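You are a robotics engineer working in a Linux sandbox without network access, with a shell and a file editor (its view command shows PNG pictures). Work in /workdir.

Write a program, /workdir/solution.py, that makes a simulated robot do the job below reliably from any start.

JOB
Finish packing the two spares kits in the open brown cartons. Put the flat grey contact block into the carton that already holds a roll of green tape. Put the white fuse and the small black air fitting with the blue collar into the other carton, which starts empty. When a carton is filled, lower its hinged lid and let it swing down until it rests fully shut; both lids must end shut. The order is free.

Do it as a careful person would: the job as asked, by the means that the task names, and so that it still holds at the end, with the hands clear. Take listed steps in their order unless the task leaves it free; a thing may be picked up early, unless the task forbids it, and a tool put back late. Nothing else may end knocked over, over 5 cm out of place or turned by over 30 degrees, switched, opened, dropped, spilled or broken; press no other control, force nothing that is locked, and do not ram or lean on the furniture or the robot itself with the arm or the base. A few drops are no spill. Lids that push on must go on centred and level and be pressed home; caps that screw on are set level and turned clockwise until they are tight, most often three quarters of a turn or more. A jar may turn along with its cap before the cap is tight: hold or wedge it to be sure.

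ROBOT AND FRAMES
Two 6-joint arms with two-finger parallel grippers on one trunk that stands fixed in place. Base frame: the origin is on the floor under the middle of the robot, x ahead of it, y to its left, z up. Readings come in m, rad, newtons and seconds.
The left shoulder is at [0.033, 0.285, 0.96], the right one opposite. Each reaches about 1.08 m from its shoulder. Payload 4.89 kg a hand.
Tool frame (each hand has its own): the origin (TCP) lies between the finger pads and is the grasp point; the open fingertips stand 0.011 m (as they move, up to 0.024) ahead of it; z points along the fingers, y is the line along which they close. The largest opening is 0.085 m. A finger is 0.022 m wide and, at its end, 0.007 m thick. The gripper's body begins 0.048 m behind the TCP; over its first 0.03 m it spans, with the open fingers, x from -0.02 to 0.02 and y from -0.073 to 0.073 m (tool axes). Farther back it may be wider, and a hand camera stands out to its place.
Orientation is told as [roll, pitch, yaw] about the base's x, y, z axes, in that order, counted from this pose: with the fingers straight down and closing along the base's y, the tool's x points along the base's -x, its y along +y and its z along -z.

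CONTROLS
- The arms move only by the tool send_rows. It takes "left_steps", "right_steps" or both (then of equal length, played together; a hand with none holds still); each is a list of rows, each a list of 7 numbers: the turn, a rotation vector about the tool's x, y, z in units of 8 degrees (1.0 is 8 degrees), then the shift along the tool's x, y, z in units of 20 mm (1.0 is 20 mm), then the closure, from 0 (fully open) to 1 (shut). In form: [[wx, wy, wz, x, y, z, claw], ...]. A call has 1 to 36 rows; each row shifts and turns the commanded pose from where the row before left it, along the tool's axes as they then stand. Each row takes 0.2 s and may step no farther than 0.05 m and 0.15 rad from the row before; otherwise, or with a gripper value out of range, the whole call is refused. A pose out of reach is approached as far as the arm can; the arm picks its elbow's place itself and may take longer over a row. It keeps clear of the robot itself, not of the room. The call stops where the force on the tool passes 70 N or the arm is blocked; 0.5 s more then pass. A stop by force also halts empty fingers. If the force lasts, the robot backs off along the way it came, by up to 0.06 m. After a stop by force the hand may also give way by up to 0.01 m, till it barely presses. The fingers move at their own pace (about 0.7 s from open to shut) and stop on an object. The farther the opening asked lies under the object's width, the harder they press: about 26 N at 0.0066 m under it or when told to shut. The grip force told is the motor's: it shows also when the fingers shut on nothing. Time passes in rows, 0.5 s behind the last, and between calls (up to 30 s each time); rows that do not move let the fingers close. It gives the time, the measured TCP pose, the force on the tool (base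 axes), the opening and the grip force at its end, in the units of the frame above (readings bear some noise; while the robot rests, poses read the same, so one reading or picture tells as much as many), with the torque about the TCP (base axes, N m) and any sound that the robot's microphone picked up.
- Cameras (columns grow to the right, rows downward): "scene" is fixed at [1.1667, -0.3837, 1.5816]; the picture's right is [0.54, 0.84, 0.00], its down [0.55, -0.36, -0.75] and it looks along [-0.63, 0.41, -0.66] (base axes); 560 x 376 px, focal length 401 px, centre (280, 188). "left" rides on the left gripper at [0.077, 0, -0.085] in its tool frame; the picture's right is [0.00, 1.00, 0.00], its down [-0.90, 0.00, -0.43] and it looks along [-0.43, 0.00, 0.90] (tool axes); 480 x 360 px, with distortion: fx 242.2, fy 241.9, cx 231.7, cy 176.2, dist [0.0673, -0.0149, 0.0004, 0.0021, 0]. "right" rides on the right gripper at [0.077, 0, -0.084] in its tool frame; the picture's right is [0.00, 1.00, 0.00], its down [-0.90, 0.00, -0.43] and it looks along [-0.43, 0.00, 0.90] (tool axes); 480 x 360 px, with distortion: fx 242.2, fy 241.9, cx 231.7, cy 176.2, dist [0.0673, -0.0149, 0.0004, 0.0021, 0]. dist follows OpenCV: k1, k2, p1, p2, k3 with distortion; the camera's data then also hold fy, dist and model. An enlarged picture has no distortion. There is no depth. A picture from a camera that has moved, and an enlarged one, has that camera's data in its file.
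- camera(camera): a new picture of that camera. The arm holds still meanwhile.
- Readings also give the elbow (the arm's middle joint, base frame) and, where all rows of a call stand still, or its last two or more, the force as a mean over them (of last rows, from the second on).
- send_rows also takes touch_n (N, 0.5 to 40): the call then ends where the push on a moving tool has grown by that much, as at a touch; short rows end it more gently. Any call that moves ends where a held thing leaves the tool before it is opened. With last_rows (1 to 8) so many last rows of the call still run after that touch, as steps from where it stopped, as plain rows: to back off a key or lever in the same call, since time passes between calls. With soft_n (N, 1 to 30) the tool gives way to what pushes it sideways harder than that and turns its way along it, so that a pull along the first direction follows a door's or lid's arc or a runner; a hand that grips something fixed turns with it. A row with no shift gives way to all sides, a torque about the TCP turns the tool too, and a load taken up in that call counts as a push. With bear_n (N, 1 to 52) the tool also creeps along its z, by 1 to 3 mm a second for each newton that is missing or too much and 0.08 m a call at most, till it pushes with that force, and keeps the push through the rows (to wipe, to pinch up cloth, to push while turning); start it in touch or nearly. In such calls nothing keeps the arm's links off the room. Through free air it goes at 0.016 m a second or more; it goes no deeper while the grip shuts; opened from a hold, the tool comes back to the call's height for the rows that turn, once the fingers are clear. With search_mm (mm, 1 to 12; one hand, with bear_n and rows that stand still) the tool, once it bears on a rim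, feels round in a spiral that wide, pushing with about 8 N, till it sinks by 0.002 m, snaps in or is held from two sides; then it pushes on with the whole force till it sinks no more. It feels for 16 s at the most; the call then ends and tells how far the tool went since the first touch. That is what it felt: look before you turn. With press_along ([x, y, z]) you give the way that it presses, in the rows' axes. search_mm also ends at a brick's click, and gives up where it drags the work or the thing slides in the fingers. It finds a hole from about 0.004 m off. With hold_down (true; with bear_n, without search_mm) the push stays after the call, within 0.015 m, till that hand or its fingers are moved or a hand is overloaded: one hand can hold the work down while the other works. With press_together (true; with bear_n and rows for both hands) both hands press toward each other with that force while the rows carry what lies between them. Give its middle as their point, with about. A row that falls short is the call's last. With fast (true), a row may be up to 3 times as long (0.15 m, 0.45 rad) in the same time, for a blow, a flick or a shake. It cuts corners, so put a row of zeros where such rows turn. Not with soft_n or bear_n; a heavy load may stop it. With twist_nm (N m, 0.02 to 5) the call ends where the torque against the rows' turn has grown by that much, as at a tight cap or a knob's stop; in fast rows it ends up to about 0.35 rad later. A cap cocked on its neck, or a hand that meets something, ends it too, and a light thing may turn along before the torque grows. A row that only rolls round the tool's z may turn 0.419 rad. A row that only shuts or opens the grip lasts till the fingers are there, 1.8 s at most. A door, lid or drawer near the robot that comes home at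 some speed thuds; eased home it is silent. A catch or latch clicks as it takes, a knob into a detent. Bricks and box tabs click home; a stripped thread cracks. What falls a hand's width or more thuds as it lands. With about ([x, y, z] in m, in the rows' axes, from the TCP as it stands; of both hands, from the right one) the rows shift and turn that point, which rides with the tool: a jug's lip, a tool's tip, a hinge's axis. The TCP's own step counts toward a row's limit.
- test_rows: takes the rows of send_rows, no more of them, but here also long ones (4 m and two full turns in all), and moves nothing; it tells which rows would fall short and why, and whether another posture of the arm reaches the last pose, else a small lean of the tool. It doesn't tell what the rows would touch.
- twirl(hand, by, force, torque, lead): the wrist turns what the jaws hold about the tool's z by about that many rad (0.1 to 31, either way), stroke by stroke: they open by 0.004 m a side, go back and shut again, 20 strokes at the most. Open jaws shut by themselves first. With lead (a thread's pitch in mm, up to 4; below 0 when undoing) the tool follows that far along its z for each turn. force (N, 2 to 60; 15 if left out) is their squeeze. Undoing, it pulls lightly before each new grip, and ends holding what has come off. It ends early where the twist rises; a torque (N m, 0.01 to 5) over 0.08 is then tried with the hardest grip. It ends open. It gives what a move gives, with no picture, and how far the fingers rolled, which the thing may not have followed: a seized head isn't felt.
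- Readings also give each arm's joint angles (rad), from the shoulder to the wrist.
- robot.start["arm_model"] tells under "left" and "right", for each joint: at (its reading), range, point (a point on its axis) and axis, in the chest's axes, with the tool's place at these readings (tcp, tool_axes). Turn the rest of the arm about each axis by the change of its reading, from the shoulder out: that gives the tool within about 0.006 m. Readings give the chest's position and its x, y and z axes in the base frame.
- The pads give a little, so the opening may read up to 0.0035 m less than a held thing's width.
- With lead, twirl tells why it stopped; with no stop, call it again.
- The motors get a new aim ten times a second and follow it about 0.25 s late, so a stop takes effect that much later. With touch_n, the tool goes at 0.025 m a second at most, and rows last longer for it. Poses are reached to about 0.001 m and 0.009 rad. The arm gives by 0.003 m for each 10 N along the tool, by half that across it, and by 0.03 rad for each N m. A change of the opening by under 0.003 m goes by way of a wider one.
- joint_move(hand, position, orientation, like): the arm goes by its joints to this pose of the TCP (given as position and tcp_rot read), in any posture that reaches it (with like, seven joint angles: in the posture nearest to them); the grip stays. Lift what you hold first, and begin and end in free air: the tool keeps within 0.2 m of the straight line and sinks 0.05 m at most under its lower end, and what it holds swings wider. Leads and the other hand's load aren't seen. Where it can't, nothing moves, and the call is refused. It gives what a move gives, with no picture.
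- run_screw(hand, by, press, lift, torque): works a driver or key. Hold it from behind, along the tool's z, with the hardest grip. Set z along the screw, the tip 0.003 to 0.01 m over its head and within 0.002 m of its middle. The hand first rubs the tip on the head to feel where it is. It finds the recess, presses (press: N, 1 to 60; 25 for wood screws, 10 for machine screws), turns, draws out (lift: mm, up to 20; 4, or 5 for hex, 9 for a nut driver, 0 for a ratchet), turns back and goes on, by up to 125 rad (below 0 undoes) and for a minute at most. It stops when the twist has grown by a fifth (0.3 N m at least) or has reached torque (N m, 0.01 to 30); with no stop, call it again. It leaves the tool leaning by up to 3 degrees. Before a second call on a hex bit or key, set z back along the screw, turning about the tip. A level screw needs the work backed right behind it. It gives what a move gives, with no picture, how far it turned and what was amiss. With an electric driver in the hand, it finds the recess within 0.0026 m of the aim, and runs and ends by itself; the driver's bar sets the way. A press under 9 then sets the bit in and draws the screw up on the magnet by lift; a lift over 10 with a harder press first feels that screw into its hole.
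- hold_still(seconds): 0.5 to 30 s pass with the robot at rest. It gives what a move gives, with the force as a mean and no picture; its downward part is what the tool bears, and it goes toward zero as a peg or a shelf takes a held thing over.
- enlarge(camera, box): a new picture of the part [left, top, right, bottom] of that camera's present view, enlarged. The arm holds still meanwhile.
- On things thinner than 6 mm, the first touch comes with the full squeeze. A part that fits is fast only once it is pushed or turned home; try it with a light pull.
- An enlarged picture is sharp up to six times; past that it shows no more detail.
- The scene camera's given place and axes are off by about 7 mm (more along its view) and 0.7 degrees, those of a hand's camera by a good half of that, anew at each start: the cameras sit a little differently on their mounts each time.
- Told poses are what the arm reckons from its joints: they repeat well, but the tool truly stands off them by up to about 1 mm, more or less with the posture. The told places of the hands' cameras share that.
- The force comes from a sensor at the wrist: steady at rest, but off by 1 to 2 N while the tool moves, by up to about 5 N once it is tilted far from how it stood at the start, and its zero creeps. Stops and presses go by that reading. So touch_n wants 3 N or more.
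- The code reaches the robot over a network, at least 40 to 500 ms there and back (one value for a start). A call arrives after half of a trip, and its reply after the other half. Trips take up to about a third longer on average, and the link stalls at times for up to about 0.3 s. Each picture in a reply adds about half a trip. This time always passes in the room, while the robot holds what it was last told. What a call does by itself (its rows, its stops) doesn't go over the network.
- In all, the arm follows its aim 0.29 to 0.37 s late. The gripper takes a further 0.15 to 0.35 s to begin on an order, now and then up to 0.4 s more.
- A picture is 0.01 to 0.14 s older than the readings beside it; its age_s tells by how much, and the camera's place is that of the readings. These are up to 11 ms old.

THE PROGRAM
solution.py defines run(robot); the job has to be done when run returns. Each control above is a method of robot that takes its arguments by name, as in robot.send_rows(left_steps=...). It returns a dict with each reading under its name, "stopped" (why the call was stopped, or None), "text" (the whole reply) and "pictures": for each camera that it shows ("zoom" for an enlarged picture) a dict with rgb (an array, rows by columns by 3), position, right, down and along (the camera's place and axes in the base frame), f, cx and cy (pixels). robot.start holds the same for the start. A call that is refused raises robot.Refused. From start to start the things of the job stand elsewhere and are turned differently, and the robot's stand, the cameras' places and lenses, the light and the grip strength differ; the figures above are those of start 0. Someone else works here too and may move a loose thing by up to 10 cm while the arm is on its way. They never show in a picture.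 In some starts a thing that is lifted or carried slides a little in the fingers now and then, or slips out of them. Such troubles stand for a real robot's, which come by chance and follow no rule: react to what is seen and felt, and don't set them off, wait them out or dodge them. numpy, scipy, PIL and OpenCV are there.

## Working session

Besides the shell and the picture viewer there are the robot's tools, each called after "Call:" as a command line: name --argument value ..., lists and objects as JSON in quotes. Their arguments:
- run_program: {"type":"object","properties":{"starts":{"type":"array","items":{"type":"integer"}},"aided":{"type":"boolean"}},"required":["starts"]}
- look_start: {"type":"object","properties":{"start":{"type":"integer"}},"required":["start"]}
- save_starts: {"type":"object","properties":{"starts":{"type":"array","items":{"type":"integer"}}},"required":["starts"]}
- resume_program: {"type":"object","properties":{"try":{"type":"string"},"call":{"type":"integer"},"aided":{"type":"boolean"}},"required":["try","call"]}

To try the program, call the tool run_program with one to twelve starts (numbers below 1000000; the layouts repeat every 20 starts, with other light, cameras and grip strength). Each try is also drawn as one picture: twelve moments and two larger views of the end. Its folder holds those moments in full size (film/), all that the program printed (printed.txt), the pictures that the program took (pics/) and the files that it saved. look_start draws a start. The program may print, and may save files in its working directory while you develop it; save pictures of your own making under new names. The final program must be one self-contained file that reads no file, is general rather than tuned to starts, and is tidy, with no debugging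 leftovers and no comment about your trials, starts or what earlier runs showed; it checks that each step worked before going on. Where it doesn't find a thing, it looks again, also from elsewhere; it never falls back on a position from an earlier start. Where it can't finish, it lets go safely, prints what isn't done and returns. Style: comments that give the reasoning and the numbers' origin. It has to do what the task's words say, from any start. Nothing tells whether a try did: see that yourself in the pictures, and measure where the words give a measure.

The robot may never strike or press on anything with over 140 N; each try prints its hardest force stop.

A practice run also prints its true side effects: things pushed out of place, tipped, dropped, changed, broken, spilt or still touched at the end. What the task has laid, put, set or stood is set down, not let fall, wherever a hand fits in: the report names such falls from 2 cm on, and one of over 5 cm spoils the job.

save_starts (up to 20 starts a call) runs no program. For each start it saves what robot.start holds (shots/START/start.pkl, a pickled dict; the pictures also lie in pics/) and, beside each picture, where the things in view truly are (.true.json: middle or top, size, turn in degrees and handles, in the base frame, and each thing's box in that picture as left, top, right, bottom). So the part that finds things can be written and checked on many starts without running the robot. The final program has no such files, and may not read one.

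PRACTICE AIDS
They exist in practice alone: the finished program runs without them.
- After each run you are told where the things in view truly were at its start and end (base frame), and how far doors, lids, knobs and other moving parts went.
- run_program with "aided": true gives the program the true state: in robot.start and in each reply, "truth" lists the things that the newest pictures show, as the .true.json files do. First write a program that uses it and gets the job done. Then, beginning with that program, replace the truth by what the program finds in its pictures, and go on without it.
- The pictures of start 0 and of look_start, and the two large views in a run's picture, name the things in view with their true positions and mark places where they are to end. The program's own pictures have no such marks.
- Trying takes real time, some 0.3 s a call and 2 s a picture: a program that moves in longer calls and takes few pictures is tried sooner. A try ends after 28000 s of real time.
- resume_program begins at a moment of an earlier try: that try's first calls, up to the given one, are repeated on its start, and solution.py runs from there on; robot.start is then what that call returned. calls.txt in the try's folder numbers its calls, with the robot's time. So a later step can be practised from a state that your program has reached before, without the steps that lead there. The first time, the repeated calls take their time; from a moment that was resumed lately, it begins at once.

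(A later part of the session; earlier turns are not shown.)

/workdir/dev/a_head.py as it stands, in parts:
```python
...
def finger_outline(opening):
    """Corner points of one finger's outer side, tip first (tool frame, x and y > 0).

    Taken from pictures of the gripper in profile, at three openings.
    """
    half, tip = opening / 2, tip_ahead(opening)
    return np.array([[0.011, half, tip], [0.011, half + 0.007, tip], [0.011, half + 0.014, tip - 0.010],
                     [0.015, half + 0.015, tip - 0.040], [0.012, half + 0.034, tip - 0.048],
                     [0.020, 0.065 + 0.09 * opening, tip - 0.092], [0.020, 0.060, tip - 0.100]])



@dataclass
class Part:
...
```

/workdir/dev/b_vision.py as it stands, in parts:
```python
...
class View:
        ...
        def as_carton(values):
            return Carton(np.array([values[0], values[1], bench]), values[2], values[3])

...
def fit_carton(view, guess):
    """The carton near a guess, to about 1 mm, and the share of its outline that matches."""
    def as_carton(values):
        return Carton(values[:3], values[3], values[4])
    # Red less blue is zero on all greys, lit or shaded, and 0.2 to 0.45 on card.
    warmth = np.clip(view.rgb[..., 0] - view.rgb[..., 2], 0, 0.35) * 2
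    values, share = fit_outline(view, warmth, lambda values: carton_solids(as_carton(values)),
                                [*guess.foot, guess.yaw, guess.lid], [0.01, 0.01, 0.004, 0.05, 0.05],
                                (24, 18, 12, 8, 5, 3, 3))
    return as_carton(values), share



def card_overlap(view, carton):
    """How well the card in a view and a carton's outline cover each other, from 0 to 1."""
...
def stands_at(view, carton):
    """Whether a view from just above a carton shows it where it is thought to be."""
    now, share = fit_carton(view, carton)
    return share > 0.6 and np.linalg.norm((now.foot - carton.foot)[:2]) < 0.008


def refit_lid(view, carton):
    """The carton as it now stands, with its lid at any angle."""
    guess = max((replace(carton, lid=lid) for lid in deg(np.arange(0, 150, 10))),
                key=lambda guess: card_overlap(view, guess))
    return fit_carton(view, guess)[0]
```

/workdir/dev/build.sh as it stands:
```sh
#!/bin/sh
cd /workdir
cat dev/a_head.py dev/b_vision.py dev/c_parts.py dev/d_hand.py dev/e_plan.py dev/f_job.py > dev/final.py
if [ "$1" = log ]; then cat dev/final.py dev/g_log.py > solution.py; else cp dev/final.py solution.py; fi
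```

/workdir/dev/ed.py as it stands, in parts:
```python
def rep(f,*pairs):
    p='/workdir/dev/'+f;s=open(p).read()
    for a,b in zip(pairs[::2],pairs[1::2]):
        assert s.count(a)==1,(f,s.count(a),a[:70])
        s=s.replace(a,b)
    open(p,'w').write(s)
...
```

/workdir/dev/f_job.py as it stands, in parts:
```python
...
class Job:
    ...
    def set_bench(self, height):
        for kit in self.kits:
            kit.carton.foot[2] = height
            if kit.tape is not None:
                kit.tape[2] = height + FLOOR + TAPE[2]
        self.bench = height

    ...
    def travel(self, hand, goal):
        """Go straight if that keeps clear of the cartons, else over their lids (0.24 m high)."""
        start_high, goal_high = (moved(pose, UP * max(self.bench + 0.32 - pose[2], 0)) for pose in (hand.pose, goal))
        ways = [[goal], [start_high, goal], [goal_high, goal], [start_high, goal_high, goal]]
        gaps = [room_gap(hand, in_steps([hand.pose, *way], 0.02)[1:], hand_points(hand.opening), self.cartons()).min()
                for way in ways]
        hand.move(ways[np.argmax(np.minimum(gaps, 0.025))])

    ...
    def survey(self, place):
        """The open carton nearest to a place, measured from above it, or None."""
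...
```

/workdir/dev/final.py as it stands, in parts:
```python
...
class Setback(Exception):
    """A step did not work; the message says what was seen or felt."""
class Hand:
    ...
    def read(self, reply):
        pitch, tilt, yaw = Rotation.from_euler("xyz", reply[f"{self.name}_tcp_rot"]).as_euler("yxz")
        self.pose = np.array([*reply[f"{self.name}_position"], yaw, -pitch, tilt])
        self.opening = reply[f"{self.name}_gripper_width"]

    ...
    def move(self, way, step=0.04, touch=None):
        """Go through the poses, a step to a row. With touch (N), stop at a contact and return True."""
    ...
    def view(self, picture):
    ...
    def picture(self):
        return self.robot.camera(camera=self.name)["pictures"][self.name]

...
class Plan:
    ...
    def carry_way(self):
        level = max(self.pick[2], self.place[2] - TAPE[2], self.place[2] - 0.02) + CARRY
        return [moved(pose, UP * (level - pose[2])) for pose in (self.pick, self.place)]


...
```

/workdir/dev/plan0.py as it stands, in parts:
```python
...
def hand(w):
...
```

```bash
cd /workdir; cat dev/e_plan.py dev/f_job.py
```

```text
# ---------------------------------------------------------------- planning

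CARRY = 0.095         # the lift: a carton's wall and 2 cm for a part that sags in the fingers
MAX_YAW = deg(125)    # the last joint has 175 degrees either way, and the arm's swing takes up to 50
LEANS = deg(np.arange(-20, 41, 5))
FORK = 0.060          # the opening for shutting a lid: its edge goes between the fingers with room to spare
LID_RADIUS = 0.145    # the finger bears 2 cm inside the lid's free edge


@dataclass
class Plan:
    hand: Hand
    part: Part
    width: float      # of the part between the pads
    opening: float    # on the way down to it
    pick: np.ndarray
    place: np.ndarray

    def carry_way(self):
        level = max(self.pick[2], self.place[2] - TAPE[2], self.place[2] - 0.02) + CARRY
        return [moved(pose, UP * (level - pose[2])) for pose in (self.pick, self.place)]


def in_base(poses, points):
    return poses[:, None, :3] + points @ tool_axes(poses).transpose(0, 2, 1)


def room_gap(hand, poses, points, cartons, boxes=()):
    """For each pose, the least gap between hand or wrist and the cartons or boxes, or the reach to spare."""
    places = in_base(poses, points)
    middles, radii, spare = hand.wrist(poses)
    gaps = [spare[:, None] - 0.005] + [box.distance(places) for box in boxes]
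    for carton in cartons:
        gaps += [carton.wall_distance(places), carton.lid_box().distance(places),
                 carton.body().distance(middles) - radii, carton.lid_box().distance(middles) - radii]
    return np.hstack(gaps).min(axis=1)


def crowding(gaps):
    """The cost of a gap: none from 15 mm on, 1 at 4 mm, which sight and arm may be off; no less will do."""
    return np.where(gaps < 0.004, np.inf, (np.maximum(0.015 - gaps, 0) / 0.011) ** 2)


def clutter_cost(clutter, poses, points):
    places = in_base(poses, points)
    # The seen outlines include some 3 mm of shadow. Whether a thing is tall is a guess, so that only costs.
    return (crowding(clutter.distance(places, tall=False).min(axis=1) + 0.003)
            + np.clip(1 - clutter.distance(places, tall=True).min(axis=1) / 0.01, 0, 2))


def grip_poses(spots, width, aside):
    """For rows [x, y, z, yaw] and every lean: the poses that hold a part standing there, with the
    fingertips' lower corners 1 mm above its foot and their middle that far aside, along the pads.
    Also gives the row that each pose came from."""
    rows = np.repeat(np.arange(len(spots)), len(LEANS))
    poses = np.column_stack([spots[rows], np.tile(LEANS, len(spots)), np.zeros(len(rows))])
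    along = tool_axes(poses)[:, :, 2]
    # A leaning pad bears with its lower half, so the tips go a little past the part's middle.
    poses[:, :3] += 0.008 * along * [1, 1, 0] - tip_ahead(width) * along
    poses[:, :2] += aside * np.column_stack([np.cos(poses[:, 3]), np.sin(poses[:, 3])])
    poses[:, 2] += 0.001 + 0.011 * np.abs(np.sin(poses[:, 4]))
    usable = np.abs(poses[:, 3]) <= MAX_YAW
    return poses[usable], rows[usable]


def plan_move(hand, part, spots, cartons, boxes, clutter):
    """The roomiest way for a hand to move a part to one of the spots [x, y, z, yaw, cost], or None.

    Upright in a carton, the wrist would strike the open lid. So the hand mostly has to lean, and it
    takes the part with that same lean, so that the part is level when it is set down.
    """
    size = part.box().size
    half_turns = np.pi * np.array([-1, 0, 1])
    options = []
    # Across its middle is the surest grip; beside a wall, only end to end or a little aside may be left.
    for twist, aside in itertools.product([0.0] if part.upright else [0.0, np.pi / 2], [0.0, -0.007, 0.007]):
        if options and min(option[0] for option in options) < 0.8:
            break
        width = size[0] if twist else size[1]
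        yaws = deg(np.arange(-120, 121, 15)) if part.upright else wrap(part.yaw - twist, np.pi) + half_turns
        picks, _ = grip_poses(np.array([[*part.foot, yaw] for yaw in yaws]), width, aside)
        turned = np.array([[*spot[:3], wrap(spot[3] - twist, np.pi) + half, spot[4]]
                           for spot in spots for half in half_turns])
        places, rows = grip_poses(turned[:, :4], width, aside)
        place_costs = turned[rows, 4] + crowding(room_gap(hand, places, hand_points(width + 0.010), cartons, boxes))
        for k in np.unique(rows):
            outline = standing_box(turned[k, :3] + UP * 0.002, turned[k, 3] + twist, size).corners()
            gaps = [carton.wall_distance(outline) for carton in cartons] + [box.distance(outline) for box in boxes]
            place_costs[rows == k] += crowding(np.min(gaps)) + 0.5 * twist + 100 * abs(aside)
        for play, opening_cost in ((0.024, 0.0), (0.012, 0.4)):
            opening = min(width + play, MAX_OPENING)
            points = hand_points(opening)
            pick_costs = (opening_cost + crowding(room_gap(hand, picks, points, cartons))
                          + clutter_cost(clutter, picks, points) + 0.3 * np.abs(picks[:, 4]))
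            tipping = np.abs(picks[:, None, 4] - places[:, 4])
            costs = (pick_costs[:, None] + place_costs + 0.1 * np.abs(picks[:, None, 3] - places[:, 3])
                     + np.where(tipping < deg(11), 4 * tipping, np.inf))
            options += [(row.min(), Plan(hand, part, width, opening, pick, places[row.argmin()]))
                        for pick, row in zip(picks, costs) if np.isfinite(row.min())]
    for _, plan in sorted(options, key=lambda option: option[0]):
        way = in_steps([plan.pick, *plan.carry_way(), plan.place], 0.015)
        if room_gap(hand, way, hand_points(plan.width), cartons).min() >= 0.004:
            return plan
    return None


def lid_pose(carton, angle, lean, radius=LID_RADIUS, off=0.002):
    """The pose with the inner edge of the hinge-side fingertip `off` behind the back of a lid at an angle.

    The fingers lie along the lid while it leans back, and point down from there on.
    """
    yaw = wrap(carton.yaw, np.pi)
    side = np.sign(np.cos(carton.yaw - yaw))
    return pose_with([0, side * FORK / 2, tip_ahead(FORK)],
                     carton.point(HINGE) + carton.lid_axes(angle) @ [0, -radius, off],
                     yaw, lean, side * min(0, np.pi / 2 - angle))


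# ---------------------------------------------------------------- the job

@dataclass
class Kit:
    carton: Carton
    tape: np.ndarray   # the middle of the roll's top, or None
    packed: dict = field(default_factory=dict)

    def wanted(self):
        return [FITTING, FUSE] if self.tape is None else [BLOCK]

    def label(self):
        return "the carton without tape" if self.tape is None else "the carton with the tape"

    def spots(self, name):
        """Where a part may go, as rows [x, y, z, yaw, cost]."""
        if name == BLOCK:  # the 45 mm beside the roll are too few, so it lies flat on top
            aim, xs, ys = self.tape, np.arange(-8, 9, 4), np.arange(-8, 9, 4)
        else:
            # The hand leans toward the robot: the fitting goes to the far side, and the fuse after it.
            far = np.sign(np.cos(self.carton.yaw))
            aim = self.carton.point([far * (0.033 if name == FITTING else -0.012), 0, FLOOR])
            xs, ys = np.arange(-40, 41, 5), np.arange(-24, 25, 12)
        return np.array([[*aim + turn("z", self.carton.yaw) @ [x / 1000, y / 1000, 0], self.carton.yaw + yaw,
                          np.hypot(x, y) / 50 + abs(yaw)] for x in xs for y in ys for yaw in deg([-15, 0, 15])])


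class Job:
    def __init__(self, robot):
        self.robot = robot
        self.hands = [Hand(robot, "left"), Hand(robot, "right")]
        self.hand = None   # the one at work
        self.bench = USUAL_BENCH
        self.kits = []
        self.plan = None   # of the part last gripped

    def cartons(self):
        return [kit.carton for kit in self.kits]

    def middle(self):
        return np.mean([carton.foot for carton in self.cartons()], axis=0)

    def nearest_hands(self, point):
        return sorted(self.hands, key=lambda hand: np.linalg.norm(hand.base - point))

    def set_bench(self, height):
        for kit in self.kits:
            kit.carton.foot[2] = height
            if kit.tape is not None:
                kit.tape[2] = height + FLOOR + TAPE[2]
        self.bench = height

    # Getting about.

    def travel(self, hand, goal):
        """Go straight if that keeps clear of the cartons, else over their lids (0.24 m high)."""
        start_high, goal_high = (moved(pose, UP * max(self.bench + 0.32 - pose[2], 0)) for pose in (hand.pose, goal))
        ways = [[goal], [start_high, goal], [goal_high, goal], [start_high, goal_high, goal]]
        gaps = [room_gap(hand, in_steps([hand.pose, *way], 0.02)[1:], hand_points(hand.opening), self.cartons()).min()
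                for way in ways]
        hand.move(ways[np.argmax(np.minimum(gaps, 0.025))])

    def park(self, hand):
        """Up and out beside the trunk, where it is out of the other's way and casts no shadow."""
        rest = np.array([*hand.base + [0.34, hand.side * 0.03, 0.24], 0, 0, 0])
        if np.linalg.norm(hand.pose - rest) > 0.05:
            self.travel(hand, rest)

    def use(self, hand):
        if hand is not self.hand:
            self.park(self.hands[hand is self.hands[0]])
            self.hand = hand

    def hover(self, target, height, hands=None):
        """Point a hand at a place from a height, leaning no more than reach and lids call for."""
        for lean, hand in itertools.product(deg([0, 8, 16, 24, 32]), hands or [self.hand]):
            for yaw in (0.0, np.arctan2(*(target - hand.base)[1::-1])):
                pose = pose_with([0, 0, height], target, yaw, lean)
                if room_gap(hand, pose[None], hand_points(MAX_OPENING), self.cartons())[0] > 0.015:
                    self.use(hand)
                    hand.closure = 0.0
                    self.travel(hand, pose)
                    return hand
        if hands is None:
            return self.hover(target, height, self.nearest_hands(target))
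        raise Setback("a place to be looked at is out of reach")

    # The cartons.

    def survey(self, place):
        """The open carton nearest to a place, measured from above it, or None."""
        hand = self.hover(place, 0.33, self.nearest_hands(place)[:1])
        picture = hand.picture()
        hand.calibrate(picture)
        view = hand.view(picture)
        for guess in sorted(rough_cartons(view, self.bench), key=lambda c: np.linalg.norm(c.foot - place)):
            carton, share = fit_carton(view, guess)
            if share > 0.8 and np.linalg.norm(carton.foot - place) < 0.2:  # a right fit has 0.9 and more
                return carton
        return None

    def find_kits(self):
        """Measure both cartons, beginning where the scene camera shows them, and see which holds the tape."""
        places = [carton.foot for carton in rough_cartons(View(self.robot.start["pictures"]["scene"]), self.bench)]
        places += [np.array([x, y, self.bench]) for x in (0.62, 0.5, 0.74) for y in (0.2, -0.2, 0, 0.35, -0.35)]
        for place in places:
            if any(np.linalg.norm(carton.foot - place) < 0.12 for carton in self.cartons()):
                continue
            try:
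                carton = self.survey(place)
                if carton and np.linalg.norm(carton.foot - place) > 0.05:  # its floor is seen only from right above
                    carton = self.survey(carton.foot)
            except Setback as setback:
                print("Looking for the cartons:", setback)
                continue
            if carton and all(np.linalg.norm(other.foot - carton.foot) > 0.1 for other in self.cartons()):
                self.kits.append(Kit(carton, find_tape(self.hand.enlarged_view(), carton)))
            if len(self.kits) == 2:
                break
        if len(self.kits) < 2 or (self.kits[0].tape is None) == (self.kits[1].tape is None):
            raise Setback("no pair of open cartons, one with tape and one without, was found")
        self.set_bench(self.middle()[2])
        self.kits.sort(key=lambda kit: kit.tape is None)

    def update(self, kit):
        """Measure a carton anew, as it is loose. Returns a close view into it."""
        carton = self.survey(kit.carton.foot)
        if carton is None:
            raise Setback(f"{kit.label()} is not seen where it was")
        kit.carton = carton
        view = self.hand.enlarged_view()
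        if kit.tape is not None and not kit.packed:
            seen = find_tape(view, carton)
            kit.tape = kit.tape if seen is None else seen
        self.set_bench(self.bench)
        return view

    # The parts.

    def look_for(self, name, place, height, reach):
        """Look down at a place on the bench. Returns the part, or None, and the view."""
        place = np.append(place[:2], self.bench)
        # The hand stays over the stretch around the cartons: farther out stand tall machines.
        aim = self.middle() + np.clip(place - self.middle(), [-0.2, -0.33, 0], [0.16, 0.33, 0])
        view = self.hover(aim, height).enlarged_view()
        return find_part(view.without(carton_solids(*self.cartons()), grow=6), name, place, reach), view

    def measure(self, name, place):
        """The part near a place, from close above it, and the clutter around it; or None."""
        for _ in range(3):
            part, view = self.look_for(name, place, 0.17, 0.11)
            if part is None:
                return None
            if np.linalg.norm((part.foot - place)[:2]) < 0.03:
                return part, Clutter(view, part, self.cartons())
            place = part.foot
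        return None

    def find(self, name, last_seen):
        """As measure, wherever the part is on the bench: first where it was, then ever farther out."""
        found = last_seen is not None and self.measure(name, last_seen)
        grid = [np.array([x, y, 0]) for x in (0, -0.12, 0.1) for y in (0, 0.15, -0.15, 0.3, -0.3)]
        for offset in sorted(grid, key=np.linalg.norm):
            if found:
                return found
            part, _ = self.look_for(name, self.middle() + offset, 0.29, 0.19)
            found = part and self.measure(name, part.foot)
        return found

    def free_spots(self, part, clutter):
        """Bare places near a part, the more room the better, as rows [x, y, z, yaw, cost]."""
        grid = np.s_[::15, ::15]
        feet = clutter.points[grid][clutter.bare[grid]]
        room = np.minimum(clutter.distance(feet, tall=False) - part.box().size[0] / 2,
                          np.min([carton.body().distance(feet) for carton in self.cartons()], axis=0) - 0.07)
        best = [k for k in np.argsort(-room)[:12] if room[k] > 0.005]
        return np.array([[*feet[k], yaw, -20 * room[k] + abs(yaw)] for k in best for yaw in deg([-30, 0, 30])])

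    def choose_plan(self, kit, part, clutter):
        """A way into the carton; if the part lies too hemmed in for that, to a free spot for a new grip."""
        hands = self.nearest_hands(kit.carton.foot)
        boxes = [packed.box() for packed in kit.packed.values()]
        for final, spots in ((True, kit.spots(part.name)), (False, self.free_spots(part, clutter))):
            for hand in hands if len(spots) else ():
                plan = plan_move(hand, part, spots, self.cartons(), boxes, clutter)
                if plan:
                    return plan, final
        raise Setback("there is no room for the fingers around it")

    def check_still_there(self, plan):
        """Returns how far the part is off the middle between the pads."""
        hand = plan.hand
        shift = shift_from(hand.view(hand.picture()), plan.part)
        along, across = (None, None) if shift is None else shift[:2] @ turn("z", plan.pick[3])[:2, :2]
        # The camera looks along the pads at a flat angle, so it tells that way to 1 cm only.
        if shift is None or abs(across) > 0.006 or abs(along) > 0.013:
            raise Setback("it no longer lies where it did")
        return turn("z", plan.pick[3]) @ [0, across, 0]

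    def grip(self, plan):
        hand = plan.hand
        self.use(hand)
        hand.closure = 1 - plan.opening / MAX_OPENING
        self.travel(hand, plan.carry_way()[0])
        if hand.move([moved(plan.pick, UP * 0.035)], step=0.005, touch=4):
            raise Setback("the hand met something above it")
        correction = self.check_still_there(plan)
        plan.pick, plan.part.foot = moved(plan.pick, correction), plan.part.foot + correction
        hand.move([moved(plan.pick, UP * 0.035)])
        # The tips go down as the fingers shut, so the open ones meet the bench that much below the pose.
        sink = (tip_ahead(plan.width) - tip_ahead(plan.opening)) * np.cos(plan.pick[4]) + 0.001
        error = hand.feel_down(moved(plan.pick, -UP * sink))
        if error > 0.007:
            raise Setback("a finger came down on something")
        self.set_bench(self.bench + error)
        plan.pick, plan.place = moved(plan.pick, UP * error), moved(plan.place, UP * error)
        plan.part.foot[2] += error
        hand.move([plan.pick])
        self.check_still_there(plan)
        hand.open_to(0.0)
        # The pads give by up to 3.5 mm. The fitting's body is 4 mm thinner than its base, and the
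        # block 10 mm shorter without its clips.
        least = plan.width - (0.014 if plan.width > BLOCK_BODY[0] else 0.008)
        if not least < hand.opening < plan.width + 0.008:
            hand.open_to(plan.opening)
            raise Setback(f"the fingers shut to {hand.opening * 1000:.0f} mm")
        hand.least_opening = least
        self.plan = plan

    def set_down(self, plan, pose):
        """Lower the held part till it rests, let go and rise."""
        hand = plan.hand
        # A part that has slid or tipped in the fingers touches early, but by no more than 15 mm.
        if hand.feel_down(pose) > 0.015:
            raise Setback("it met something on the way down")
        hand.open_to(hand.opening + 0.010)
        hand.move([moved(hand.pose, UP * CARRY)], step=0.02)

    def carry(self, plan, kit):
        """Take the held part to its place; kit is None for a place on the bench."""
        hand = plan.hand
        lifted, over = plan.carry_way()
        hand.move([lifted], step=0.015)
        hand.move([over], step=0.025)
        if kit and not stands_at(hand.view(hand.picture()), kit.carton):
            raise Setback(f"{kit.label()} no longer stands where it did")
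        self.set_down(plan, plan.place)

    def back_off(self):
        """After a setback: put back what is still held, and bring the hand up into free air."""
        hand = self.hand
        hand.move([moved(hand.pose, UP * max(self.bench + CARRY + 0.025 - hand.pose[2], 0))], step=0.02)
        if hand.least_opening:
            self.travel(hand, self.plan.carry_way()[0])
            hand.feel_down(self.plan.pick)
            hand.open_to(self.plan.opening)
            hand.move([moved(hand.pose, UP * CARRY)], step=0.02)

    def pack(self, kit, name):
        """Get one part into its carton; True once it is seen there."""
        last_seen = None
        for _ in range(8):
            try:
                self.use(self.nearest_hands(kit.carton.foot)[0])
                found = self.find(name, last_seen)
                if not found:
                    print(f"The {name} is nowhere to be seen on the bench.")
                    return self.see_packed(kit, name)
                last_seen = found[0].foot
                self.plan = None
                plan, final = self.choose_plan(kit, *found)
                self.grip(plan)
                self.carry(plan, kit if final else None)
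                if not final:
                    last_seen = plan.place[:3]
                elif self.see_packed(kit, name):
                    return True
            except Setback as setback:
                print(f"The {name}: {setback}.")
                with contextlib.suppress(Setback):
                    self.back_off()
                    if self.plan and self.see_packed(kit, name):  # it was on its way, and may have got there
                        return True
        return False

    def see_packed(self, kit, name):
        view = self.update(kit)
        part = find_packed(view, kit.carton, name)
        if part:
            kit.packed[name] = part
        return part is not None

    # The lids.

    def lower_lid(self, carton):
        """Lead the lid down along its arc, since its stiff hinge holds it at any angle; True if it is felt to rest."""
        hand = self.nearest_hands(carton.foot)[0]
        self.use(hand)
        angles = np.linspace(carton.lid, deg(4), max(int(carton.lid / deg(5)), 1) + 1)
        for lean in deg([0, 10, 20, 30]):
            above = lid_pose(carton, carton.lid, lean, radius=0.21, off=0.025)
            arc = [lid_pose(carton, angle, lean) for angle in angles]
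            if hand.wrist(np.array([above, *arc]))[2].min() > 0.015:
                break
        hand.closure = 1 - FORK / MAX_OPENING
        self.travel(hand, above)
        if hand.move([lid_pose(carton, carton.lid, lean, off=0.025)], step=0.005, touch=4):
            raise Setback("a finger met its edge")
        hand.move(arc[:1], step=0.01)
        hand.move(arc[1:])
        # Leaning, a corner of the fingertip touches first.
        gap = hand.feel_down(moved(lid_pose(carton, 0.0, lean, off=LID[2]), UP * 0.011 * np.sin(lean)))
        hand.move([moved(hand.pose, UP * 0.06)], step=0.02)
        return gap < 0.004

    def shut(self, kit):
        """Shut a carton's lid; True once it is both felt and seen to be down."""
        for _ in range(4):
            felt = False
            try:
                felt = self.lower_lid(kit.carton)
            except Setback as setback:
                print(f"The lid of {kit.label()}: {setback}.")
                with contextlib.suppress(Setback):
                    self.hand.move([moved(self.hand.pose, UP * 0.08)], step=0.02)
            with contextlib.suppress(Setback):
                hand = self.hover(kit.carton.foot, 0.33)
                kit.carton = refit_lid(hand.view(hand.picture()), kit.carton)
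                self.set_bench(self.bench)
                if felt and kit.carton.lid < deg(8):  # from above, the angle is told to a few degrees only
                    return True
        return False

    def work(self):
        """Do the job; returns what is left undone."""
        try:
            self.find_kits()
        except Setback as setback:
            return [f"everything, as {setback}"]
        undone = []
        for kit in self.kits:
            missing = [name for name in kit.wanted() if not self.pack(kit, name)]
            undone += [f"the {name} is not in {kit.label()}" for name in missing]
            if missing or not self.shut(kit):  # an unfilled carton is left open
                undone.append(f"the lid of {kit.label()} is not shut")
        return undone


def run(robot):
    job = Job(robot)
    undone = job.work()
    with contextlib.suppress(Setback):
        if job.hand:
            job.back_off()
            job.park(job.hand)
    print("Not done: " + "; ".join(undone) + "." if undone else "Both kits are packed and shut.")
```

```bash
cd /workdir; cat dev/g_log.py dev/show.sh dev/ed.py dev/tv.py
```

```text
# ---- development logging only
import pickle as _pk, time as _tm
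import builtins as _bi
_DBG = open('dbg.txt', 'w', buffering=1)
def print(*a):
    _bi.print('%4.0f' % _NOW[0], *a, file=_DBG)
    if not str(a[0]).startswith(' '): _bi.print(*a)
_LOG, _TR, _NOW = [], {}, [0.0]
np.set_printoptions(suppress=True, precision=1, linewidth=200)
_CALLS = open('moves.txt', 'w', buffering=1)
class _Spy:
    def __init__(s, r): s._r = r; s.n = 0; s.start = r.start; s.Refused = r.Refused; s._take(r.start)
    def _take(s, rep):
        for t in rep.get('truth') or []: _TR[t['name']] = t
        _NOW[0] = rep.get('time', _NOW[0])
        return rep
    def __getattr__(s, n):
        f = getattr(s._r, n)
        def g(**k):
            rep = s._take(f(**k)); s.n += 1
            if n == 'send_rows': _CALLS.write('%d %s %s\n' % (s.n, {a: (len(b) if a.endswith('steps') else b) for a, b in k.items()}, {a.split('_', 1)[-1]: b for a, b in rep.items() if a.startswith([q for q in k if q.endswith('steps')][0][:4]) and a.endswith(('position', 'force', 'width', 'rot'))}))
            if rep.get('stopped') and 'as was asked' not in rep['stopped']: print('   STOP', rep['stopped'])
            for l in rep['text'].split('\n'):
                if 'lean' in l or 'thud' in l or 'sound' in l or 'heard' in l: print('   TEXT', l[:150])
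            return rep
        return g
_view = Hand.view
def _v(self, picture):
    v = _view(self, picture)
    _LOG.append(dict(pic=picture, truth=dict(_TR), pose=self.pose, w=self.opening, arm=self.name, off=self.lens_offset, t=_NOW[0]))
    return v
Hand.view = _v
def _true(n):
    t = _TR.get(n)
    return t and (np.array([*t['centre'][:2], t['foot_top_z'][0]]), t['yaw'] + (90 if n == BLOCK else 0), t['tilt'])
_fp = find_part
def find_part(view, name, foot, reach):
    p = _fp(view, name, foot, reach); t = _true(name)
    print('  #%d find' % (len(_LOG) - 1), name[:5], reach, p and (p.foot * 1e3, round(np.degrees(p.yaw)), p.upright), 'err', p and t and ((p.foot - t[0]) * 1e3, round(np.degrees(wrap(p.yaw - deg(t[1]), np.pi))), t[2]), 'sc', np.round(_SC[-1] * 100))
    _LOG[-1].update(tag='find', name=name, foot=foot, reach=reach); _SC.append(0)
    return p
_SC = [0]; _ms = match_shape
def match_shape(*a, **k):
    r = _ms(*a, **k); _SC.append(r[0]); return r
_sf = shift_from
def shift_from(view, part):
    s = _sf(view, part); t = _true(part.name)
    print('  #%d shift' % (len(_LOG) - 1), None if s is None else s[:2] * 1e3, 'true', t and (t[0] - part.foot)[:2] * 1e3, 'sc', np.round(_SC[-1] * 100))
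    _LOG[-1].update(tag='shift', part=copy.deepcopy(vars(part))); _SC.append(0)
    return s
_pm = plan_move
def plan_move(hand, part, spots, cartons, boxes, clutter):
    t0 = _tm.process_time(); p = _pm(hand, part, spots, cartons, boxes, clutter)
    print('  plan', hand.name, p and (round(p.width*1e3), round(p.opening*1e3), np.degrees(p.pick[3:5]), np.degrees(p.place[3:5]), p.place[:3] * 1e3), '%.1fs' % (_tm.process_time() - t0))
    return p
_fd = Hand.feel_down
def _f(self, *a, **k):
    e = _fd(self, *a, **k); print('  touch %.1f w %.1f' % (e * 1e3, self.opening * 1e3)); return e
Hand.feel_down = _f
_fc = fit_carton
def fit_carton(view, guess):
    c, s = _fc(view, guess); print('  #%d carton' % (len(_LOG) - 1), c.foot * 1e3, np.degrees([c.yaw, c.lid]), round(s, 2)); return c, s
_run = run
def run(robot):
    try: _run(_Spy(robot))
    finally:
        print('time', _NOW[0]); _pk.dump(_LOG, open('log.pkl', 'wb'))
#!/bin/sh
sed -e 's/array//g; s/np.float64//g; s/[][(),]//g; s/  */ /g' /workdir/runs/$1/dbg.txt | grep -E "${2:-.}" | cut -c1-140
def rep(f,*pairs):
    p='/workdir/dev/'+f;s=open(p).read()
    for a,b in zip(pairs[::2],pairs[1::2]):
        assert s.count(a)==1,(f,s.count(a),a[:70])
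        s=s.replace(a,b)
    open(p,'w').write(s)
def between(f,a,b,new):
    p='/workdir/dev/'+f;s=open(p).read();i=s.index(a);j=s.index(b,i) if b else len(s)
    open(p,'w').write(s[:i]+new+s[j:])
import pickle,json,time,sys,glob
exec(open('dev/final.py').read())
np.set_printoptions(suppress=True,linewidth=200,precision=2)
DOWN=np.diag([-1.,1.,-1.])
def truth(i):
    T={}
    for c in ['scene','left','right']:
        for t in json.load(open(f'shots/{i}/pics/000_{c}.true.json'))['things']: T.setdefault(t['name'],t)
    return T
def tcart(T):
    return [Carton(np.array(T[n]['top'])-[0,0,.003],deg(T[n]['yaw']),deg(T[n+' lid']['now'])) for n in('mains coil carton','low volt carton') if n in T and n+' lid' in T]
def cerr(c,T):
    t=min(tcart(T),key=lambda t:np.linalg.norm(t.foot-c.foot))
    return np.round([*(c.foot-t.foot)*1e3,np.degrees(wrap(c.yaw-t.yaw)),np.degrees(c.lid-t.lid)],1)
def hide(v,p,R,w):
    o=finger_outline(w);S=[]
    for sy in(-1,1):
        for pts in(np.vstack([o[:4],[[.015,w/2,o[3,2]]]]),np.vstack([o[3:],[[.02,w/2,o[3,2]+.003],[.02,0.0,-.07]]])):
            S.append(p+np.vstack([pts*[1,sy,1],pts*[-1,sy,1]])@R.T)
    v.hidden=v.cover(S,3)
def tpart(T,n):
    t=T[n];return Part(n,np.array([*t['centre'][:2],t['foot_top_z'][0]]),deg(t['yaw']+(90 if n=='contact block' else 0)))
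def logs(r):
    L=pickle.load(open(f'runs/{r}/log.pkl','rb'));off={}
    for l in L:
        v=View(l['pic'])
        if l['arm'] not in off: off[l['arm']]=camera_offset(v,l['p'],l['R'],l['w'])[0]
        v.origin=v.origin+l['R']@off[l['arm']];hide(v,l['p'],l['R'],l['w']);l['v']=v
    return L
def perr(p,t): return None if p is None else np.round([*(p.foot-t.foot)[:2]*1e3,np.degrees(wrap(p.yaw-t.yaw,np.pi))],1)
```

View /workdir/start0/pics/000_scene.png

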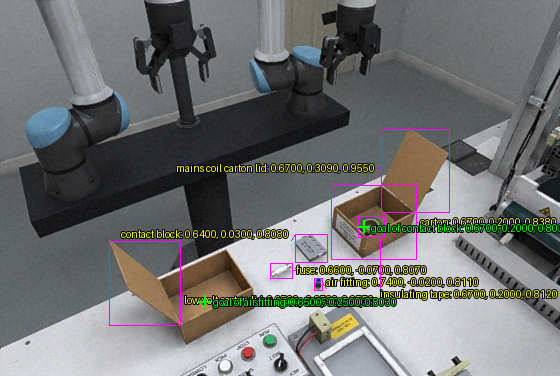

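```bash
cd /workdir; ls runs runs/009* | head -60; dev/show.sh $(ls runs | grep 009 | head -1) | head -70
```

```text
runs:
002_start0
003_start0
004_start0
005_start2
006_start4
006_start7
007_start20
008_start20
009_start22
009_start24
009_start27
009_start37

runs/009_start22:
calls.txt
dbg.txt
film
film.png
log.pkl
moves.txt
pics
printed.txt
solution.py

runs/009_start24:
calls.txt
dbg.txt
film
film.png
log.pkl
moves.txt
pics
printed.txt
solution.py

runs/009_start27:
calls.txt
dbg.txt
film
film.png
log.pkl
moves.txt
pics
printed.txt
solution.py

runs/009_start37:
calls.txt
dbg.txt
film
film.png
log.pkl
moves.txt
pics
printed.txt
solution.py
 4 #0 carton 572.8 149.4 800.7 360.5 109.8 0.99
 10 #2 carton 549.4 -300.1 800.1 180.5 110. 1.0
 17 #4 find conta 0.19 543.1 -20.2 800.4 0 False err 3.1 -0.2 0.4 0 0 sc 94.0
 21 #5 find conta 0.11 542.1 -20.2 800.4 0 False err 2.1 -0.2 0.4 0 0 sc 75.0
 21 plan left 52 76 0.4 -20. 0.5 -20. 578.5 149.4 846.6 0.1s
 27 #6 shift -0. 0.8 true -2.1 0.2 sc 74.0
 34 touch -0.7 w 76.4
 35 #7 shift 0. 0. true -2.1 -0.6 sc 74.0
 42 #8 carton 570.7 150.1 800.3 360.2 106. 0.97
 49 touch 0.4 w 52.0
 55 #9 carton 572.6 149.1 800.3 0.5 110.1 0.99
 72 touch -1.1 w 60.3
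 76 #11 carton 573.2 149.2 801.6 0.2 -1.8 1.0
 82 #12 find air f 0.19 638.8 -69.9 799.7 0 True err -1.2 0.1 -0.3 -90 0 sc 0
 84 #13 find air f 0.11 639.8 -70.7 799.7 0 True err -0.2 -0.7 -0.3 -90 0 sc 0
 84 plan right 18 42 0. 20. 0.5 20. 576.8 -299.9 830.4 0.5s
 91 #14 shift None true -84.8 8.7 sc 0
 91 The air fitting: it no longer lies where it did.
 95 #15 find air f 0.11 554.3 -62.9 799.7 0 True err -0.7 -0.9 -0.3 -77 0 sc 0
 97 #16 find air f 0.11 554.3 -62.3 799.7 0 True err -0.7 -0.3 -0.3 -77 0 sc 0
 97 plan right 18 42 60. 20. 0.5 20. 576.8 -299.9 830.4 0.5s
 105 #17 shift 1.2 -0.9 true 0.7 0.3 sc 0
 111 touch 0.1 w 42.4
 112 #18 shift -0.3 0.1 true -0.6 1. sc 0
 120 #19 carton 551.2 -300.4 799.2 180.3 110.2 0.96
 123 STOP stopped in row 10 right hand: the held thing left the tool; the commanded pose is now the measured one
 123 The air fitting: it slipped out of the fingers.
 126 #20 carton 549.8 -299.7 799.4 180.4 110.2 1.0
 129 #22 find fuse 0.19 560.8 -121.2 799.8 90 False err 0.8 -1.2 -0.2 0 0 sc 62.0
 133 #23 find fuse 0.11 561.5 -120.3 799.8 -90 False err 1.5 -0.3 -0.2 0 0 sc 66.0
 133 plan right 14 38 90.4 5. 0.4 5. 531.4 -299.8 829.2 0.4s
 142 #24 shift -0.4 2.6 true -1.5 0.3 sc 51.0
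 148 touch 0.1 w 38.0
 149 #25 shift -0.3 6.2 true -1.2 0.3 sc 57.0
 157 #26 carton 550.1 -300.8 800.1 180.3 102.8 1.0
 165 touch 1.1 w 13.5
 171 #27 carton 550.1 -299.7 799.7 180.4 110.2 1.0
 188 touch -1.5 w 60.3
 192 #29 carton 550. -299.9 800.5 180.3 -1.4 0.94
 196 Both kits are packed and shut.
 196 time 195.5
```

```bash
cd /workdir; grep -n "" runs/009_start22/moves.txt | sed -n 24,36p | cut -c1-260
python3 - <<'E'
exec(open('dev/ed.py').read())
rep('b_vision.py','''    """The carton as it now stands, with its lid at any angle."""
''','''    """As fit_carton, for a carton whose lid may by now stand at any angle."""
''','''    return fit_carton(view, guess)[0]
''','''    return fit_carton(view, guess)
''','''    return as_carton(values), share



''','''    return as_carton(values), share


''')
rep('a_head.py','''tip - 0.100]])



''','''tip - 0.100]])


''')
rep('f_job.py','''        hand.move([over], step=0.025)
''','''        hand.move([over], step=0.015)
''','''        hand.move([lifted], step=0.015)
        hand.move([over], step=0.015)
''','''        hand.move(plan.carry_way(), step=0.015)
''','''        lifted, over = plan.carry_way()
''','','''        self.travel(hand, above)
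''','''        self.travel(hand, above)
        if not stands_at(hand.view(hand.picture()), carton):
            raise Setback("the carton no longer stands where it did")
''','''        hand.move(arc[1:])
''','''        if hand.move(arc[1:], touch=12):  # the hinge takes 2 N, and the reading strays by 5 N with the tilt
            raise Setback("something holds it up")
''','''                kit.carton = refit_lid(hand.view(hand.picture()), kit.carton)
                self.set_bench(self.bench)
''','''                carton, share = refit_lid(hand.view(hand.picture()), kit.carton)
                kit.carton = carton if share > 0.7 else self.survey(kit.carton.foot) or kit.carton
                self.set_bench(self.bench)
''')
E
dev/build.sh log
```

```text
24:35 {'left_steps': 3} {'position': [0.5717, 0.2588, 1.0402], 'tcp_rot': [-0.347, 0.0, 0.012], 'force': [-0.6, 0.3, -0.8], 'gripper_width': 0.0601, 'gripper_force': 0.4}
25:36 {'left_steps': 22} {'position': [0.5725, 0.0548, 0.9095], 'tcp_rot': [-0.002, -0.002, 0.003], 'force': [0.2, -0.3, 0.4], 'gripper_width': 0.0601, 'gripper_force': 0.1}
26:37 {'left_steps': 2, 'touch_n': 4} {'position': [0.5736, 0.0542, 0.9036], 'tcp_rot': [-0.002, -0.002, 0.012], 'force': [0.2, -0.3, 0.3], 'gripper_width': 0.0601, 'gripper_force': 0.1}
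27:38 {'left_steps': 12, 'touch_n': 3} {'position': [0.5739, 0.0541, 0.8976], 'tcp_rot': [-0.002, -0.002, 0.012], 'force': [0.0, 0.1, 1.7], 'gripper_width': 0.0603, 'gripper_force': 0.7}
28:39 {'left_steps': 4} {'position': [0.5738, 0.0543, 0.9571], 'tcp_rot': [-0.002, -0.002, 0.012], 'force': [0.2, -0.1, -0.1], 'gripper_width': 0.0601, 'gripper_force': 0.1}
29:40 {'left_steps': 5} {'position': [0.5734, 0.1487, 1.1303], 'tcp_rot': [-0.005, 0.0, -0.007], 'force': [-0.2, 0.0, 0.0], 'gripper_width': 0.0853, 'gripper_force': 0.1}
30:42 {'left_steps': 9} {'position': [0.3996, 0.4492, 1.2015], 'tcp_rot': [0.005, 0.0, 0.0], 'force': [-0.2, -0.1, 0.0], 'gripper_width': 0.0853, 'gripper_force': 0.1}
31:43 {'right_steps': 11} {'position': [0.5575, -0.0737, 1.0892], 'tcp_rot': [-0.004, 0.002, 0.007], 'force': [-0.3, -0.5, -0.2], 'gripper_width': 0.0853, 'gripper_force': 0.1}
32:45 {'right_steps': 4} {'position': [0.6392, -0.0702, 0.9691], 'tcp_rot': [-0.002, 0.004, 0.007], 'force': [-0.1, -0.1, -0.4], 'gripper_width': 0.0853, 'gripper_force': 0.1}
33:47 {'right_steps': 3} {'position': [0.6343, -0.0708, 0.9227], 'tcp_rot': [0.009, -0.351, -0.012], 'force': [-0.2, 0.0, 0.7], 'gripper_width': 0.0416, 'gripper_force': 0.0}
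34:48 {'right_steps': 13, 'touch_n': 4} {'position': [0.6342, -0.0712, 0.8622], 'tcp_rot': [-0.004, -0.354, 0.002], 'force': [-0.5, 0.1, 0.2], 'gripper_width': 0.0416, 'gripper_force': 0.0}
35:50 {'right_steps': 3} {'position': [0.6344, -0.071, 0.9199], 'tcp_rot': [-0.004, -0.354, 0.002], 'force': [-0.8, 0.2, -0.4], 'gripper_width': 0.0416, 'gripper_force': 0.0}
36:51 {'right_steps': 3} {'position': [0.6401, -0.0701, 0.969], 'tcp_rot': [0.002, 0.001, 0.001], 'force': [-0.6, -0.1, -0.3], 'gripper_width': 0.0853, 'gripper_force': 0.0}
```

```bash
cd /workdir; python3 - <<'E'
exec(open('dev/ed.py').read())
rep('f_job.py','''# the hinge takes 2 N, and the reading strays by 5 N with the tilt''','''# well over the 5 N by which the reading strays with the tilt''')
E
dev/build.sh log; python3 -m pyflakes dev/final.py 2>&1 | head
```

```text
python3.13: No module named pyflakes
```

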